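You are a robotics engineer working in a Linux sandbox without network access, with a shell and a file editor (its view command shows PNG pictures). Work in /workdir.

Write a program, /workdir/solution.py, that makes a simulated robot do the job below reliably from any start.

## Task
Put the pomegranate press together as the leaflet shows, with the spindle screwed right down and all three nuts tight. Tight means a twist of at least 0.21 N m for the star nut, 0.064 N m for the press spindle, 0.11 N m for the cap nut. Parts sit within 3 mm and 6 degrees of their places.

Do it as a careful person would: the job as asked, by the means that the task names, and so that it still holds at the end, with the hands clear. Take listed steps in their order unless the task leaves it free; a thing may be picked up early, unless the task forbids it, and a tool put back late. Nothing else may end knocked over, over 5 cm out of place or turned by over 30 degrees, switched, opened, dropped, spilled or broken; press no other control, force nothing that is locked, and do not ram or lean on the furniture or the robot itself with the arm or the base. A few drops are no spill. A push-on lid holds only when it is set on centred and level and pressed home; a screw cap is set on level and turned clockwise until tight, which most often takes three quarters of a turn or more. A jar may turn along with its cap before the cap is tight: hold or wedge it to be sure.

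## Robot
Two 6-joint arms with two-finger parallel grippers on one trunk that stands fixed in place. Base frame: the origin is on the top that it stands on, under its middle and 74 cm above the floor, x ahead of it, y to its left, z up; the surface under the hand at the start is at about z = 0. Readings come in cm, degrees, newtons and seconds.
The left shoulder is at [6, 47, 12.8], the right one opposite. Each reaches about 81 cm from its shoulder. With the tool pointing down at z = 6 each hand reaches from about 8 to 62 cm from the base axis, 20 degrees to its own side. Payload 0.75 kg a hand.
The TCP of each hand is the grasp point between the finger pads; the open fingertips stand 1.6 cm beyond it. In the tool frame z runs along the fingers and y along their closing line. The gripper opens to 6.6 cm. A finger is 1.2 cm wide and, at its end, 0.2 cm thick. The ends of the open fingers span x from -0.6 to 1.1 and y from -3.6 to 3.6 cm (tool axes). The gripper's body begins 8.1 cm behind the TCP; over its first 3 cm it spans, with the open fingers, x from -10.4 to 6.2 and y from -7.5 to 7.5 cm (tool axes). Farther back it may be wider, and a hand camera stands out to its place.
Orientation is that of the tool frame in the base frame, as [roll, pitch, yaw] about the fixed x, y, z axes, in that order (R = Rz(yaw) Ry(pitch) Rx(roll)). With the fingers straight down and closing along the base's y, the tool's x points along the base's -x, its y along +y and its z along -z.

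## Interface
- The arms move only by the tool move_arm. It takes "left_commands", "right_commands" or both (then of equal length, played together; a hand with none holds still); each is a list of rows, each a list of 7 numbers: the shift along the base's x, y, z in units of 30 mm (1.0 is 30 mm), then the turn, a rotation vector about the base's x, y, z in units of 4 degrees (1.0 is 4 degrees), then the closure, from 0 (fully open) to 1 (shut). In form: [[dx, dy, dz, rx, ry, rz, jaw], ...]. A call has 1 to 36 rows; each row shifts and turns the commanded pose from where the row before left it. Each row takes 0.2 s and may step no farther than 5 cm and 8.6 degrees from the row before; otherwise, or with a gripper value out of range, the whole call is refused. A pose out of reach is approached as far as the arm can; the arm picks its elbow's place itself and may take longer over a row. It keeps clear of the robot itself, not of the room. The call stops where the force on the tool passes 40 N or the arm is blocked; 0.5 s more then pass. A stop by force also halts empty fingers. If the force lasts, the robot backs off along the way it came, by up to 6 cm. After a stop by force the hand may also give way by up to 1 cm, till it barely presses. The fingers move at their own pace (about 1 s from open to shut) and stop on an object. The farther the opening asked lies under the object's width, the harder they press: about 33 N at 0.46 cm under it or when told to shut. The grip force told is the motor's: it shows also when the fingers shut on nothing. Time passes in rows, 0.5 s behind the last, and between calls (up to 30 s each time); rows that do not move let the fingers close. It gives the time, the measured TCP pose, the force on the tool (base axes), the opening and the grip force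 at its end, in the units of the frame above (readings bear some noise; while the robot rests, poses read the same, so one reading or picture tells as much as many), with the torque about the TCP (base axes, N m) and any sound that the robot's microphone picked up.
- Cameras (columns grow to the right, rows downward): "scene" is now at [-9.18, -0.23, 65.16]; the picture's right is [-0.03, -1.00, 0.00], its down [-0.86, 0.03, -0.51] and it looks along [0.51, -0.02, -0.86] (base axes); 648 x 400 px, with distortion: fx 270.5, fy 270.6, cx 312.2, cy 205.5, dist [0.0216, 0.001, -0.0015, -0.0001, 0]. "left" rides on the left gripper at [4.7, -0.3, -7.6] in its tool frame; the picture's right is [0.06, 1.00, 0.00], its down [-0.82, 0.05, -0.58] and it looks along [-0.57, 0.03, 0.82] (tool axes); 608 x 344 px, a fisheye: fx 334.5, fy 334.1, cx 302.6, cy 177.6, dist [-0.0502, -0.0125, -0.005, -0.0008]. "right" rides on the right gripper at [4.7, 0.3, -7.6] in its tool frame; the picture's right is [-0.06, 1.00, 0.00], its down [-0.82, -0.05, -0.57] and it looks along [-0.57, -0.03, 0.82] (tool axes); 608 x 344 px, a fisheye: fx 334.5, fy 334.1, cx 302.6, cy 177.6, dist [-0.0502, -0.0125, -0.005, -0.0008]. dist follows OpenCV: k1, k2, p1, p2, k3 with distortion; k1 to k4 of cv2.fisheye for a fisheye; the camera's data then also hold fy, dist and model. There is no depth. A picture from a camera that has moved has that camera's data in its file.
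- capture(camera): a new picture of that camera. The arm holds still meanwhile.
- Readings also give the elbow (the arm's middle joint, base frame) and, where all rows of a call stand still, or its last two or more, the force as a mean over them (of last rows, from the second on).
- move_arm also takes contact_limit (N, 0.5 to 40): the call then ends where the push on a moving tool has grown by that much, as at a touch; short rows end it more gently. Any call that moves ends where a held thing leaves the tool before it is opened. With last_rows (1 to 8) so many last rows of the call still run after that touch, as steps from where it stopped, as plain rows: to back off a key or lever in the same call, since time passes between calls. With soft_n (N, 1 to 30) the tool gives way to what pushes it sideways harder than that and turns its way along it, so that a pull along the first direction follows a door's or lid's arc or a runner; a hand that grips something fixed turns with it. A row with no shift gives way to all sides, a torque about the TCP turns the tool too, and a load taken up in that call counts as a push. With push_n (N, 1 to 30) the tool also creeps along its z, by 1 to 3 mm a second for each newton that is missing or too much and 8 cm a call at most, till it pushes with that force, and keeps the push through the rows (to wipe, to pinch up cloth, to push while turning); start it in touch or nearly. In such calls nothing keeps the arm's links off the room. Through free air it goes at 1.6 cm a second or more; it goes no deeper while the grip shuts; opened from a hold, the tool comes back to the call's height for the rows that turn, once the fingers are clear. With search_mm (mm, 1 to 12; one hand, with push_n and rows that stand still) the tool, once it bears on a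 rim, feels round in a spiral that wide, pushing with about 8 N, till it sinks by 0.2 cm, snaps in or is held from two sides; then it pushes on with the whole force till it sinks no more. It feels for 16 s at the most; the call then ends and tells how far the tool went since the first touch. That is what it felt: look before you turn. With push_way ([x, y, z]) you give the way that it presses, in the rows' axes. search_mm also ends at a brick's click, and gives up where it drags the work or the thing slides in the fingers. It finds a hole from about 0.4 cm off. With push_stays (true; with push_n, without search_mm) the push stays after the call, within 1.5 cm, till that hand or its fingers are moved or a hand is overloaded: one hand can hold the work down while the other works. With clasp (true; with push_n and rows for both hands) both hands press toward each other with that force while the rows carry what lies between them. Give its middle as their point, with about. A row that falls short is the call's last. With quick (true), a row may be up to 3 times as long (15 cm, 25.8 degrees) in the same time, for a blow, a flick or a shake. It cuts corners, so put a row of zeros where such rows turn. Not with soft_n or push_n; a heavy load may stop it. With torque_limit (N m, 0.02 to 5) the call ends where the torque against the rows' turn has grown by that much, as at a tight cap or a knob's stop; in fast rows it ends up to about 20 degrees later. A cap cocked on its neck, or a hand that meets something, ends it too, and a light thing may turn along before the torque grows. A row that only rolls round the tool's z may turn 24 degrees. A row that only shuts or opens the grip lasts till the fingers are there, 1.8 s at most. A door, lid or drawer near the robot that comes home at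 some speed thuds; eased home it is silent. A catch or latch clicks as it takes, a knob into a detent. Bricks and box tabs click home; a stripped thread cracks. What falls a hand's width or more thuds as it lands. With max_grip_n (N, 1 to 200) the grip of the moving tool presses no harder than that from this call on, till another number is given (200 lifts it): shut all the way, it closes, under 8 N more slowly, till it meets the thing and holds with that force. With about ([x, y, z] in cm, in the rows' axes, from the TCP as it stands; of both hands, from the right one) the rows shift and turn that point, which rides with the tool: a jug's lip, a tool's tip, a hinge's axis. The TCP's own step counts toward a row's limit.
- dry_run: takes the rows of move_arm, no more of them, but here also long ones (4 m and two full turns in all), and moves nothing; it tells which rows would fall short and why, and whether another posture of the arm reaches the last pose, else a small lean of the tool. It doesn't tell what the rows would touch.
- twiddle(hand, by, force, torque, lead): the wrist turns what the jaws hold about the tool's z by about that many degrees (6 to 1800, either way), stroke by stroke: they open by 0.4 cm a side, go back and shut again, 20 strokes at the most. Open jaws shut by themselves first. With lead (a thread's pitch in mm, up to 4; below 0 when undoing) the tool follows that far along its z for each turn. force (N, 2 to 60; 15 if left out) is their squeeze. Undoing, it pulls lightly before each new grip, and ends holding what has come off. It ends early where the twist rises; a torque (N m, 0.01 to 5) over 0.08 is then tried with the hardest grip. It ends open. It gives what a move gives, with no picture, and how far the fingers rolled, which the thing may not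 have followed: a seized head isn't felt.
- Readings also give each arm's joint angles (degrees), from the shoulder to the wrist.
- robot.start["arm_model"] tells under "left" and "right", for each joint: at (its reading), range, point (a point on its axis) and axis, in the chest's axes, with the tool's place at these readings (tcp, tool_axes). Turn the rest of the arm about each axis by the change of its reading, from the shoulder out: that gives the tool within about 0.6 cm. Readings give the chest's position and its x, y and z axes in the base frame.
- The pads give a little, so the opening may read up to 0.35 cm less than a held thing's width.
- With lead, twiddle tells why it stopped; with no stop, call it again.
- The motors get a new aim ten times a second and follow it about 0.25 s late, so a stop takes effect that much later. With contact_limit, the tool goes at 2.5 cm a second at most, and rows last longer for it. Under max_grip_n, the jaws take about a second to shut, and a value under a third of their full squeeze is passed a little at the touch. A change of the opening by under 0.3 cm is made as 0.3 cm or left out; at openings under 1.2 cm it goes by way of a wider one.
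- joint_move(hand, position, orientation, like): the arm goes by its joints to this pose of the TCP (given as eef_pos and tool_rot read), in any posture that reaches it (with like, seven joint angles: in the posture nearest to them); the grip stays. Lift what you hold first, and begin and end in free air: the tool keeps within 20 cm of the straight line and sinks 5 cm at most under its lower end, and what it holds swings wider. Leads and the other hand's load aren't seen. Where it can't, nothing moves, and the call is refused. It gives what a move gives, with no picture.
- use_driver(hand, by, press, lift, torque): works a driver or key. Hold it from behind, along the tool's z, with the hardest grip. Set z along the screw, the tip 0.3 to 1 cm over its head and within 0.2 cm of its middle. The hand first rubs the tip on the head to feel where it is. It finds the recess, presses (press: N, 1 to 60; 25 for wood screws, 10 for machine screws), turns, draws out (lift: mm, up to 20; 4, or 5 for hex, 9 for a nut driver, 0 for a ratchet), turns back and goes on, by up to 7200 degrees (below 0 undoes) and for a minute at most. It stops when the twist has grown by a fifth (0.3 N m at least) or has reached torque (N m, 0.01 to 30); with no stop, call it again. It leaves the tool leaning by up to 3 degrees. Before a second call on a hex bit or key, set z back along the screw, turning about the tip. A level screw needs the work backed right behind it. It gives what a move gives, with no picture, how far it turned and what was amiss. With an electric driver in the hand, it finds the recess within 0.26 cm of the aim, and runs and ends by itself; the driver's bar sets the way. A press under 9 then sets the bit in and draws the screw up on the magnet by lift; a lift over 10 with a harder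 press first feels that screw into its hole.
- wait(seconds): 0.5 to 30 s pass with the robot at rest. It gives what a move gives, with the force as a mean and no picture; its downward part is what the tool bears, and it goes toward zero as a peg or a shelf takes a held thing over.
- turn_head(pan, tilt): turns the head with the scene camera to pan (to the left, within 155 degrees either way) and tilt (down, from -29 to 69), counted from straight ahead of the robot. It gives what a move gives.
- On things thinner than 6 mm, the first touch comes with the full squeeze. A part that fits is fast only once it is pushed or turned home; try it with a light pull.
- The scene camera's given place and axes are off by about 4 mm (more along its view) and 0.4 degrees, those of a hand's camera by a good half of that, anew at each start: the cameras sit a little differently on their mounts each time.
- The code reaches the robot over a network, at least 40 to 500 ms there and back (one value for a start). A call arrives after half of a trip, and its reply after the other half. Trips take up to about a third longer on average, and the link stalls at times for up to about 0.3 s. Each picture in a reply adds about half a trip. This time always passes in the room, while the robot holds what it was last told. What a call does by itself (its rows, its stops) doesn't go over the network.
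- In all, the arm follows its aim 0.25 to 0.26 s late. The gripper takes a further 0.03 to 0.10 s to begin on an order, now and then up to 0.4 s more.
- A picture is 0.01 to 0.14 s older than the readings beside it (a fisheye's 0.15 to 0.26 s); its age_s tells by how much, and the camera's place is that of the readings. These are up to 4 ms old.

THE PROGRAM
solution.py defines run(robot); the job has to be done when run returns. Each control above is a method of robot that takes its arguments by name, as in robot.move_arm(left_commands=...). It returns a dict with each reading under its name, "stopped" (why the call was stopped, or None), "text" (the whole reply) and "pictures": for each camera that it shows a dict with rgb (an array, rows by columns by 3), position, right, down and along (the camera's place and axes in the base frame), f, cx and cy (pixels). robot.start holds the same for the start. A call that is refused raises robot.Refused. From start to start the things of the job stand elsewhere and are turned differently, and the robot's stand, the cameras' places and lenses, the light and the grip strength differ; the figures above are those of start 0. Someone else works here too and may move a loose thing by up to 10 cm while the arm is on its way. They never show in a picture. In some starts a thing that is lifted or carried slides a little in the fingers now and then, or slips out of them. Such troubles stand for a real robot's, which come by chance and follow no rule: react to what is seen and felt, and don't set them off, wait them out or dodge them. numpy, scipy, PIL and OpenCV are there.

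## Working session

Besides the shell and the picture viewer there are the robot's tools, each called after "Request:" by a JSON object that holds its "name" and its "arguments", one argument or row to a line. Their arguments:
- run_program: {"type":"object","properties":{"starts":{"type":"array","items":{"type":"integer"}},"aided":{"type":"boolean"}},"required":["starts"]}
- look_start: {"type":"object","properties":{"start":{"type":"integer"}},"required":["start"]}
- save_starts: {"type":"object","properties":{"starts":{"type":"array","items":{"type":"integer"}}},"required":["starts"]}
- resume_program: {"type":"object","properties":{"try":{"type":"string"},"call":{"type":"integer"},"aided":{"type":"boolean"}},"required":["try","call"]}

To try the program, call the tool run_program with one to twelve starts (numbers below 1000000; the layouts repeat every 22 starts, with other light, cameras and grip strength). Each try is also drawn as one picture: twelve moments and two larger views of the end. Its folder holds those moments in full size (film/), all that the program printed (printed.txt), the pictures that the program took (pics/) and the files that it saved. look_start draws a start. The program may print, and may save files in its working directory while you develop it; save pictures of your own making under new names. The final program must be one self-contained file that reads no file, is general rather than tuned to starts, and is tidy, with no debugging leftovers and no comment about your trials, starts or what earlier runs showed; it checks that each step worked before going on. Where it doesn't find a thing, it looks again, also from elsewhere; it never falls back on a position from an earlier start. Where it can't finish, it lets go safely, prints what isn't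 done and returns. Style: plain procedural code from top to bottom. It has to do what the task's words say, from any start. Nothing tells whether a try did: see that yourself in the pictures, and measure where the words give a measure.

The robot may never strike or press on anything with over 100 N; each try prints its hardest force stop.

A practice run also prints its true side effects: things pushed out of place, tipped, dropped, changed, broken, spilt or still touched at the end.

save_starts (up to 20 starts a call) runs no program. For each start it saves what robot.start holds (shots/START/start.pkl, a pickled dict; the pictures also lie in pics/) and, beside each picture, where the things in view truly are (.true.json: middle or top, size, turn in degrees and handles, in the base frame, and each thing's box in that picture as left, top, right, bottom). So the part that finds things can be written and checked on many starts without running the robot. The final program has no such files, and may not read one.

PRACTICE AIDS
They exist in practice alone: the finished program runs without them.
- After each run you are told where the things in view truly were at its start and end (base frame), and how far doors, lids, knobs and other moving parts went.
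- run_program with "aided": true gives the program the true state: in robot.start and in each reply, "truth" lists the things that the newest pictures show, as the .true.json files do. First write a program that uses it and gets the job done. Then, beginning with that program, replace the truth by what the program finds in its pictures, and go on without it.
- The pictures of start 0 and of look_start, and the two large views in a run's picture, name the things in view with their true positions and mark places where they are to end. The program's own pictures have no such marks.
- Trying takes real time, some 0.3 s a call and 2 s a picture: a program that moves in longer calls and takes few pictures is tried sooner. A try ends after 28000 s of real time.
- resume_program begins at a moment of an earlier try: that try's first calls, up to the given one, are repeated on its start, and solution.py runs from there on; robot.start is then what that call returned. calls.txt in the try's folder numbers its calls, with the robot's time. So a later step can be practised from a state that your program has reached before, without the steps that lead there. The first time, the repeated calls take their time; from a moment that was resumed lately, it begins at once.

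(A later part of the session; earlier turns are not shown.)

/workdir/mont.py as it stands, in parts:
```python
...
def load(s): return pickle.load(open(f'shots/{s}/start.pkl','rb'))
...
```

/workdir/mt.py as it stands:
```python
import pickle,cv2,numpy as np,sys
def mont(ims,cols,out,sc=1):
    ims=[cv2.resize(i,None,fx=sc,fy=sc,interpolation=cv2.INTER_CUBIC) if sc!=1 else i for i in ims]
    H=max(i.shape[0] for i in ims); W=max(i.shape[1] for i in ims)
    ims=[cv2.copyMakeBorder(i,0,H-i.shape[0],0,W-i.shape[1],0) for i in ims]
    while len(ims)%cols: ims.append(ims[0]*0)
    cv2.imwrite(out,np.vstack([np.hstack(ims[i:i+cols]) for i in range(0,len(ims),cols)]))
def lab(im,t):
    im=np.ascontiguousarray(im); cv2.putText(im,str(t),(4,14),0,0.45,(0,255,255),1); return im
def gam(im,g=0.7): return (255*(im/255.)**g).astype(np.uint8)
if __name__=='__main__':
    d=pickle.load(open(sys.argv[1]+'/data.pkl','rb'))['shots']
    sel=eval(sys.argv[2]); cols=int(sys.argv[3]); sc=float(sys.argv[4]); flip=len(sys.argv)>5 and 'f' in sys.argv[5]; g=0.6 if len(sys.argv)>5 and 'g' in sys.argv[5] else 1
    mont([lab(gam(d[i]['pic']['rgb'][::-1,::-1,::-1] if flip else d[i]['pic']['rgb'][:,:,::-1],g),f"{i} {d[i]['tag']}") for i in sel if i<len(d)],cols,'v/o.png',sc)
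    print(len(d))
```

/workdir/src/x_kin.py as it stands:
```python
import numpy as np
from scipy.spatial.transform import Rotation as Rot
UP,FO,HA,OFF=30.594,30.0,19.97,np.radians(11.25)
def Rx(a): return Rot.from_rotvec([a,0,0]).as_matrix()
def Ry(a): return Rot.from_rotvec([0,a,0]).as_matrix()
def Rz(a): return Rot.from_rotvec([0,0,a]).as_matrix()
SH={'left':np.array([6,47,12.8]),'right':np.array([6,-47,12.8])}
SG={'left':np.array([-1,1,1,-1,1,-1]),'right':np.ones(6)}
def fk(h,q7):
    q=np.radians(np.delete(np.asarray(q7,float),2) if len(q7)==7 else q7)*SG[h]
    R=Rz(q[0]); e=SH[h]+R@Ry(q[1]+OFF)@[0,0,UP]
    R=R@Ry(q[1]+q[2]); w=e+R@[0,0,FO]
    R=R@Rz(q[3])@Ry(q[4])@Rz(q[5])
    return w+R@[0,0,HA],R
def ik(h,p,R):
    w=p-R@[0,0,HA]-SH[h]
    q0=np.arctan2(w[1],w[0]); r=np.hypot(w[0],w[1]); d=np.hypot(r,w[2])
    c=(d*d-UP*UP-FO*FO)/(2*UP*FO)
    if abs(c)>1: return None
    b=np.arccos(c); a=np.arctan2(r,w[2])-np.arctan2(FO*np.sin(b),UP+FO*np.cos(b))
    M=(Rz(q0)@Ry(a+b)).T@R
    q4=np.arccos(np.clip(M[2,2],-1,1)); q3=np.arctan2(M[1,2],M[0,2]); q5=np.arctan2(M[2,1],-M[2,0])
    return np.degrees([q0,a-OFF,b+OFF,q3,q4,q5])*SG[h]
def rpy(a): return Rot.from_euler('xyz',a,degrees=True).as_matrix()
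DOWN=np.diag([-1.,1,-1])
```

Request:
{"name": "run_program", "arguments": {
  "starts": [0],
  "aided": true
}}

```text
start 0: the program ran to its end; ended at 343 s after 200 calls; force stops 0; side effects: none; picture: runs/006_start0/film.png
truly, at the start (base frame, cm): press base middle [27.1, -10.0, 9.5], turned -90.0 degrees; juice cup middle [42.8, -11.2, 2.0], turned 121.0 degrees; seed catcher middle [11.7, -17.1, 1.0], turned 45.0 degrees; juice pan middle [37.4, 13.6, 0.8], turned 110.0 degrees; drain disc middle [12.8, -6.9, 0.6], turned -10.0 degrees; press basket middle [17.8, 7.4, 2.8], turned 115.0 degrees; press plunger middle [20.3, 29.2, 2.9], turned 85.0 degrees; spacer tube middle [41.5, -24.5, 5.3], turned -90.0 degrees; spacer tube middle [41.5, -29.5, 5.3], turned -90.0 degrees; crossbar middle [44.0, -52.0, 0.9], turned -2.0 degrees; washer middle [41.5, -40.3, 1.7], turned -90.0 degrees; washer middle [41.5, -44.9, 1.7], turned -90.0 degrees; hand grip middle [21.9, -46.6, 0.6], turned -102.0 degrees; star nut middle [40.6, -18.2, 0.9], turned 133.0 degrees; star nut middle [35.2, -32.5, 0.9], turned 90.0 degrees; press spindle middle [45.8, -38.2, 1.3], turned 1.0 degrees
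truly, at the end (base frame, cm): press base middle [27.1, -10.0, 9.5], turned -90.0 degrees; juice cup middle [42.8, -11.2, 2.0], turned 121.0 degrees; seed catcher middle [11.7, -17.1, 1.0], turned 45.0 degrees; juice pan middle [33.7, 15.6, 0.8], turned 105.0 degrees; drain disc middle [12.8, -6.9, 0.6], turned -10.0 degrees; press basket middle [20.9, 8.3, 2.8], turned 102.0 degrees; press plunger middle [20.3, 29.2, 2.9], turned 85.0 degrees; spacer tube middle [41.5, -24.5, 5.3], turned -90.0 degrees; spacer tube middle [41.5, -29.5, 5.3], turned -90.0 degrees; crossbar middle [44.0, -52.0, 0.9], turned -2.0 degrees; washer middle [41.5, -40.3, 1.7], turned -90.0 degrees; washer middle [41.5, -44.9, 1.7], turned -90.0 degrees; hand grip middle [21.9, -46.6, 0.6], turned -102.0 degrees; star nut middle [40.6, -18.2, 0.9], turned 133.0 degrees; star nut middle [35.2, -32.5, 0.9], turned 90.0 degrees; press spindle middle [45.8, -38.2, 1.3], turned 1.0 degrees
skip press basket 56.5929934897469 10
skip press plunger -121.22262191192348 0
skip press plunger -51.22262191192349 0
skip press plunger -51.22262191192349 25
skip press plunger 18.77737808807651 0
nopath press base -60 20
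skip press base 0 30
skip juice cup -25.78914816014585 0
skip juice cup 44.21085183985415 -30
skip juice cup 44.21085183985415 25
skip seed catcher 79.20689687977688 25
skip drain disc 10.375564054577481 0
skip drain disc 80.37556405457748 0
skip drain disc 80.37556405457748 -30
skip drain disc 150.37556405457747 0
nopath drain disc 210.37556405457747 10
skip hand grip -68.55890070787785 0
skip hand grip 1.4410992921221395 0
skip hand grip 1.4410992921221395 -30
skip hand grip 1.4410992921221395 25
skip hand grip 71.44109929212215 0
skip hand grip 131.44109929212215 10
skip star nut -30.22702036014291 0
skip star nut 39.77297963985709 0
skip star nut 39.77297963985709 25
skip star nut 109.77297963985708 0
skip star nut 169.77297963985708 10
skip star nut 156.40786150419942 10
skip cap nut 5.710593137499642 25
```

```bash
cd /workdir; python3 - <<'E'
import pickle
d=pickle.load(open('runs/006_start0/data.pkl','rb'))
print([(i,s['tag']) for i,s in enumerate(d['shots'])])
prev={}
for tag,c,r in d['log']:
    for o in r['truth']:
        if o['name'] in('juice pan','press basket') and prev.get(o['name'])!=o['centre']:
            prev[o['name']]=o['centre']; print(r['time'],o['name'],o['centre'],r['left_eef_pos'],r['right_eef_pos'])
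E
python3 mt.py runs/006_start0 'range(0,12)' 3 1.0 f
```

```text
[(0, 'juice pan'), (1, 'juice pan'), (2, 'juice pan'), (3, 'juice pan'), (4, 'juice pan'), (5, 'juice pan'), (6, 'press basket'), (7, 'press basket'), (8, 'press basket'), (9, 'press basket'), (10, 'press basket'), (11, 'press plunger'), (12, 'press plunger'), (13, 'press base'), (14, 'press base'), (15, 'press base'), (16, 'press base'), (17, 'press base'), (18, 'press base'), (19, 'press base'), (20, 'press base'), (21, 'press base'), (22, 'press base'), (23, 'juice cup'), (24, 'juice cup'), (25, 'juice cup'), (26, 'seed catcher'), (27, 'seed catcher'), (28, 'seed catcher'), (29, 'seed catcher'), (30, 'seed catcher'), (31, 'drain disc'), (32, 'spacer tube'), (33, 'spacer tube'), (34, 'spacer tube'), (35, 'spacer tube'), (36, 'spacer tube'), (37, 'spacer tube'), (38, 'spacer tube'), (39, 'spacer tube'), (40, 'spacer tube'), (41, 'spacer tube'), (42, 'spacer tube'), (43, 'spacer tube'), (44, 'crossbar'), (45, 'crossbar'), (46, 'crossbar'), (47, 'crossbar'), (48, 'crossbar'), (49, 'crossbar'), (50, 'washer'), (51, 'washer'), (52, 'washer'), (53, 'washer'), (54, 'washer'), (55, 'washer'), (56, 'washer'), (57, 'washer'), (58, 'washer'), (59, 'washer'), (60, 'washer'), (61, 'washer'), (62, 'star nut'), (63, 'star nut'), (64, 'star nut'), (65, 'star nut'), (66, 'star nut'), (67, 'star nut'), (68, 'press spindle'), (69, 'press spindle'), (70, 'press spindle'), (71, 'press spindle'), (72, 'press spindle'), (73, 'press spindle'), (74, 'cap nut'), (75, 'cap nut'), (76, 'cap nut'), (77, 'cap nut'), (78, 'cap nut')]
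0.8 juice pan [37.4, 13.6, 0.8] [28.9, 0.07, 23.33] [32.27, -35.79, 30.22]
0.8 press basket [17.8, 7.4, 2.8] [28.9, 0.07, 23.33] [32.27, -35.79, 30.22]
17.6 juice pan [34.0, 16.1, 0.8] [32.11, 19.43, 2.43] [32.27, -35.77, 30.15]
20.9 juice pan [33.7, 15.6, 0.8] [32.8, 12.54, 5.25] [32.26, -35.77, 30.15]
39.4 press basket [18.2, 6.8, 2.8] [17.97, 7.28, 4.83] [32.26, -35.77, 30.16]
53.7 press basket [20.9, 8.3, 2.8] [20.56, 29.02, 5.51] [32.26, -35.76, 30.18]
79
```

View /workdir/v/o.png

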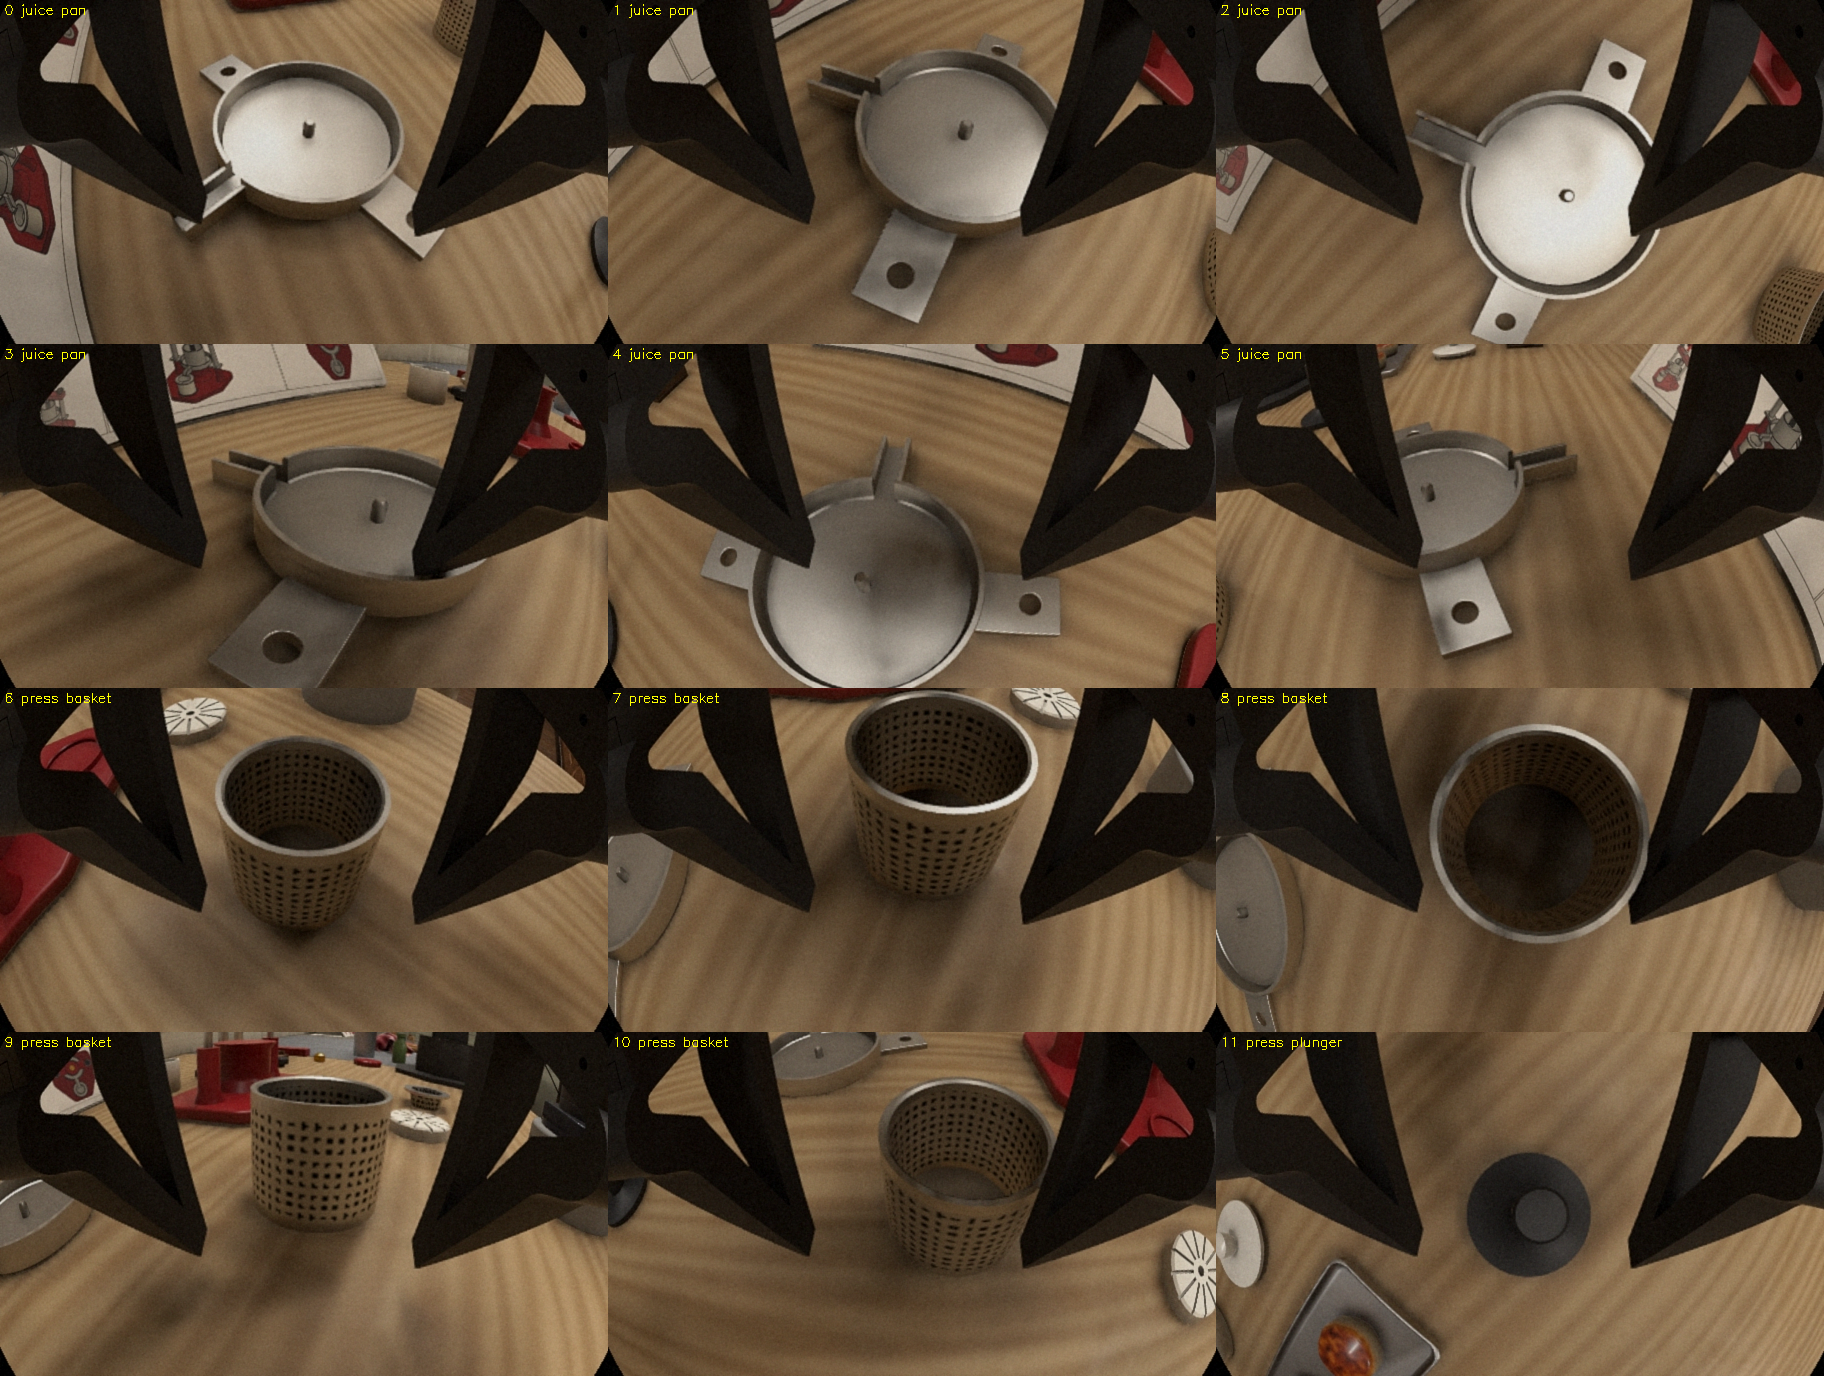

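```bash
cd /workdir; python3 - <<'E'
import sys; sys.path.insert(0,'src')
from x_bot import *
np.set_printoptions(precision=2,suppress=True,linewidth=200)
d=pickle.load(open('runs/006_start0/data.pkl','rb'))
t0=0
for i,(tag,c,r) in enumerate(d['log'][:60]):
    h='left' if i<21 else 'right'
    p=np.array(r[h+'_eef_pos']); R=rpy(r[h+'_tool_rot'])
    print(i,r['time'],round(r['time']-t0,1),c[h][0],p-c[h][0],np.degrees(Rot.from_matrix(R@c[h][1].T).as_rotvec()),np.delete(r[h+'_joint angles'],2)-ik(h,*c[h]),r[h+'_force']); t0=r['time']
E
```

```text
Traceback (most recent call last):
  File "<stdin>", line 9, in <module>
TypeError: unsupported operand type(s) for -: 'float' and 'NoneType'
```

```bash
cd /workdir; python3 - <<'E'
import sys; sys.path.insert(0,'src')
from x_bot import *
np.set_printoptions(precision=1,suppress=True,linewidth=200)
d=pickle.load(open('runs/006_start0/data.pkl','rb'))
t0=0
for i,(tag,c,r) in enumerate(d['log'][:50]):
    h='left' if i<21 else 'right'
    p=np.array(r[h+'_eef_pos']); R=rpy(r[h+'_tool_rot']); q=ik(h,*c[h])
    print(i,round(r['time']-t0,1),c[h][0],p-c[h][0],np.degrees(Rot.from_matrix(R@c[h][1].T).as_rotvec()),None if q is None else np.delete(r[h+'_joint angles'],2)-q,r[h+'_force']); t0=r['time']
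E
```

```text
0 0.8 [29.  0. 28.] [-0.1  0.1 -4.7] [-0.7 -0.3 -0.1] None [-3.0, 5.0, -2.2]
1 3.2 [30. 35. 30.] [ 0.1 -0.4 -4.4] [-0.8  0.2 -0.1] [ 0.  -0.7  9.2  0.8 -8.5 -0. ] [5.0, -2.1, 2.8]
2 3.8 [39.6 17.4  9.7] [-0.6  0.6 -4.3] [0.7 2.3 0.8] [-0.5  2.8  4.3  1.  -5.1 -0.2] [-4.6, 3.8, -0.2]
3 3.3 [34.6 17.   9.7] [-0.2  0.3 -5.6] [ 0.4  2.3 -0.2] [-0.9  5.   4.1  1.5 -7.3 -1.8] [6.0, -5.8, -1.0]
4 2.7 [38.1 13.3 10.7] [-0.3  0.3 -4.5] [-0.9  1.   0.8] [-0.6 -0.1  8.9  1.4 -8.6 -0. ] [-7.6, 8.4, -1.3]
5 3.8 [32.3 19.5  7. ] [-0.2 -0.  -4.6] [-0.6  1.5 -0. ] [-0.7  6.4  3.1  5.3 -8.7 -4.9] [4.7, -5.6, 1.7]
6 3.3 [33.3 12.1  9.7] [-0.5  0.4 -4.5] [-0.4 -0.7 -0.1] [ 0.2  1.8  6.5 -0.3 -9.   0.2] [-3.9, 5.5, -0.4]
7 2.8 [36.4  7.8  8.8] [-0.3  0.3 -4.6] [ 1.1 -0.7 -0.7] [ 0.5  1.8  6.1 -1.3 -7.2  1. ] [-5.7, 7.6, -0.5]
8 1.7 [36.4  7.8 16.8] [-0.3  0.2 -6.7] [ 3.2  0.3 -0.1] [ 0.7  2.1  9.8 -1.3 -8.9  1.8] [0.4, 0.1, -4.2]
9 7.2 [20.5  9.  17.4] [-0.   0.  -5.4] [2.8 1.9 0.5] [-0.3  4.4  4.5  0.7 -5.5 -0. ] [3.2, -7.0, 0.0]
10 1.3 [20.5  9.   9.4] [-0.1  0.1 -3.8] [1.1 1.2 0.3] [-0.2  3.7  2.5  0.7 -4.8 -0.4] [0.8, -0.8, 2.2]
11 3.2 [17.2 10.5  9.4] [-0.1  0.3 -5.4] [ 1.2  1.8 -0.4] [-0.7  5.3  4.   1.6 -7.5 -1.9] [2.0, -7.3, -1.5]
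12 2.3 [18.3  6.9  9.1] [-0.3  0.4 -4.2] [-0.7  1.4  0.3] [-0.4  1.7  5.4  1.4 -7.2 -0.7] [-1.9, 9.3, 2.5]
13 1.4 [18.3  6.9 13.1] [-0.3  0.4 -6. ] [1.6 1.9 0.7] [-0.4  3.5  6.5  1.4 -7.7 -0. ] [-0.4, 0.9, -3.2]
14 3.0 [16.5 12.9 11.5] [-0.3  0.2 -5. ] [ 0.7  1.4 -0.5] [-0.5  5.7  4.6  3.3 -9.2 -3.5] [1.2, -6.1, -1.2]
15 1.0 [16.5 12.9  7.5] [-0.2  0.1 -3.9] [-0.9  1.  -0.6] [-0.6  5.2  3.8  4.8 -9.4 -5.2] [-0.4, -0.7, 2.5]
16 1.4 [16.5 12.9 11.5] [-0.4  0.6 -5.5] [ 1.1  1.6 -0.6] [ -0.6   5.9   5.7   3.5 -10.1  -3.8] [-0.1, 0.0, -3.4]
17 3.0 [14.7  7.9 13.4] [-0.2  0.4 -4.5] [-0.8 -0.5 -0.2] [ 0.3  1.4  7.1 -0.3 -9.4  0.1] [-1.4, 5.3, -0.7]
18 1.0 [14.7  7.9  9.4] [-0.2  0.1 -4.1] [-1.2 -0.6 -0.2] [ 0.5  2.5  5.  -0.3 -8.8  0.4] [0.4, -1.5, 2.7]
19 3.5 [20.9 28.9 10.3] [-0.4  0.1 -4.8] [-0.2  1.3  0.9] [-0.5  5.3  4.2  1.2 -8.8 -0.4] [2.2, -3.7, -2.9]
20 5.5 [19.2 25.1  9. ] [-0.2  0.2 -4.6] [ 1.9 -0.7 -0.5] [ 1.3  6.   4.1 -2.  -8.5  2.8] [2.5, -4.6, -0.9]
21 4.6 [ 32.3 -35.8  30.2] [-0.   0.  -0.1] [ 0.1 -0.2 -0. ] [-0.  -0.2  0.2  0.1 -0.3 -0. ] [1.0, -0.2, 0.4]
22 2.3 [ 22.8 -10.3  20.6] [-0.2 -0.6  0. ] [-0.7  0.1  0.2] [ 0.1 -0.7  0.9 -0.2  0.6 -0.1] [-3.5, -5.9, -1.9]
23 3.2 [ 26.2 -19.1  18.1] [-0.2 -0.  -0.6] [-0.6  1.3 -0.3] [-0.1  0.8  0.   0.6  0.5 -0. ] [2.9, 5.0, 1.0]
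24 1.4 [ 26.2 -19.1  22.1] [-0.2 -0.1 -1.1] [-1.   1.3  0. ] [-0.1  0.8  1.1  0.5 -0.3 -0.4] [0.1, 0.3, -2.8]
25 2.2 [ 33.1 -19.6  27.2] [-0.3 -0.1 -0.1] [ 0.2  1.  -0.3] [-0.3 -0.3  0.6  0.9  0.3  0.1] [-5.2, -4.2, -4.4]
26 1.1 [ 33.1 -19.6  23.2] [ 0.  -0.  -0.1] [-0.   1.3 -0.3] [-0.5  0.7 -0.6  0.8  0.9 -0.2] [2.5, 3.4, 3.0]
27 3.2 [ 39.8 -11.2  21.4] [ 0.  -0.1 -0.2] [-1.   1.3 -0.6] [-0.2  1.2 -1.6  0.2  2.   0.3] [-8.0, -7.4, -4.6]
28 5.6 [ 30.  -17.8  21.8] [ 0.3  0.1 -0.9] [-1.   0.9  0.1] [-0.2  1.6 -0.2  0.   0.1 -0.3] [5.0, 6.7, 2.5]
29 2.7 [ 29.3 -20.   19.9] [ 0.   0.1 -0.5] [-0.6  1.1 -0. ] [-0.1  1.  -0.4  0.7  0.7 -0.4] [3.1, 4.2, 1.5]
30 1.3 [ 29.3 -20.   23.9] [-0.1 -0.1 -1.2] [-0.8  1.3  0.2] [-0.2  0.7  1.1  0.8 -0.3 -0.6] [1.1, 0.0, -3.5]
31 3.5 [30.  -3.8 25.8] [ 0.1 -0.2 -0.2] [-0.  -0.2 -0.1] [-0.1 -1.2  2.6 -0.2 -1.4 -0.2] [-6.6, -10.0, -6.4]
32 1.2 [30.  -3.8 21.8] [ 0.2  0.1 -1.8] [-1.8  0.7 -0.2] [-0.1  1.8  0.6 -0.2 -0.3 -0. ] [6.7, 10.7, 3.1]
33 1.6 [30.  -3.8 25.8] [-0.  -0.1 -0.3] [-0.1 -0.1 -0.2] [-0.  -1.   2.3 -0.2 -1.3  0.1] [-5.5, -9.6, -6.8]
34 2.8 [29.3 -6.  23.9] [ 0.2  0.2 -1.4] [-1.2  1.2 -0.5] [-0.2  1.7 -0.1  0.3  0.2  0.5] [3.1, 7.1, 1.2]
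35 1.0 [29.3 -6.  19.9] [-0.  -0.1 -0.2] [-0.2  0.3 -0.1] [-0.1  0.1  0.1  0.2  0.1 -0.1] [0.4, 2.0, 2.9]
36 2.4 [ 19.6 -10.3   8.8] [ 0.  -0.4  0. ] [-0.1 -0.9  0.2] [ 0.1 -0.8  1.  -0.9 -0.5  0.3] [-0.7, -4.4, -1.0]
37 1.9 [ 20.2 -12.    8.8] [-0.2 -0.  -0.9] [-1.4  0.4 -0.5] [ 0.3  1.4 -0.1 -0.1  0.   0.9] [0.8, 6.4, -1.4]
38 2.3 [ 20.2 -12.   24.8] [ 0.   0.3 -1.4] [-1.6  0.4 -0.2] [ 0.2  1.5  0.8 -0.2 -0.6  0.3] [0.3, -0.7, -2.6]
39 1.8 [ 41.  -13.4  24.1] [-0.3  0.  -0.2] [-0.1  0.1 -0.4] [ 0.2 -0.3  1.   0.  -0.4  0.6] [-7.1, -8.2, -5.5]
40 1.7 [ 41.  -13.4   8.1] [-0.2  0.1  0.2] [ 0.1  0.1 -0.2] [ 0.1 -0.3  0.   0.2  0.4  0.3] [1.9, 1.9, 2.4]
41 3.3 [ 44.2 -13.6   8.1] [-0.4 -0.1 -0.3] [-0.3  1.3 -0.6] [-0.   0.3  0.2  0.7  0.7  0.4] [-7.4, -6.3, -0.2]
42 2.8 [ 46.6 -11.3   7.5] [-0.2 -0.1 -0.4] [-1.3  1.5 -0.4] [ 0.1  1.5 -2.  -0.   2.3  0.7] [-11.0, -8.4, -2.0]
43 1.5 [ 46.6 -11.3   7.5] [-0.2 -0.2 -0.4] [-1.2  1.5 -0.2] [-0.   1.6 -2.1  0.1  2.4  0.4] [-6.1, -4.3, -0.5]
44 7.2 [  9.8 -17.7  21.5] [ 0.1  0.1 -0.4] [-1.1 -0.4  0.1] [ 0.1  0.9 -0.3 -0.4  0.3  0. ] [1.1, 6.3, 2.8]
45 1.7 [  9.8 -17.7   5.5] [-0.1 -0.2  0.5] [ 0.6 -0.5 -0.1] [ 0.4 -1.3  0.3 -0.5  0.4  0.7] [0.7, 0.3, 2.4]
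46 3.2 [ 11.6 -19.1   5.5] [-0.1 -0.2 -0.3] [-0.6  0.4 -0.2] [-0.   0.5  0.2  0.4  0.  -0.1] [0.6, 6.9, -1.2]
47 2.1 [ 12.1 -16.6   5.9] [-0.1 -0.3  0.1] [ 0.5  0.3 -0.2] [-0.2 -0.8  0.8  0.3 -0.3 -0.2] [-1.0, -5.2, -0.2]
48 3.3 [ 13.5 -17.8   5.5] [-0.1 -0.3 -0.4] [-1.7  1.3 -0.4] [-0.5  1.4 -0.6  1.   1.2 -0.7] [1.4, 5.6, -1.4]
49 3.0 [ 14.5 -15.2   5.9] [-0.2 -0.4  0.1] [-1.4  0.6 -0.2] [ 0.   0.1 -0.   0.1  1.3  0.3] [-2.7, -5.2, -0.6]
```

```bash
cd /workdir; python3 mt.py runs/006_start0 'range(12,24)' 3 1.0 f; cp v/o.png v/o1.png; python3 mt.py runs/006_start0 '[24,25,26,27,28,29,31,33,35,44,45,46]' 3 1.0 f; cp v/o.png v/o2.png;  python3 mt.py runs/006_start0 '[50,51,52,53,54,63,64,65,68,69,70,71,75,76,77]' 3 1.0 f
```

```text
79
79
79
```

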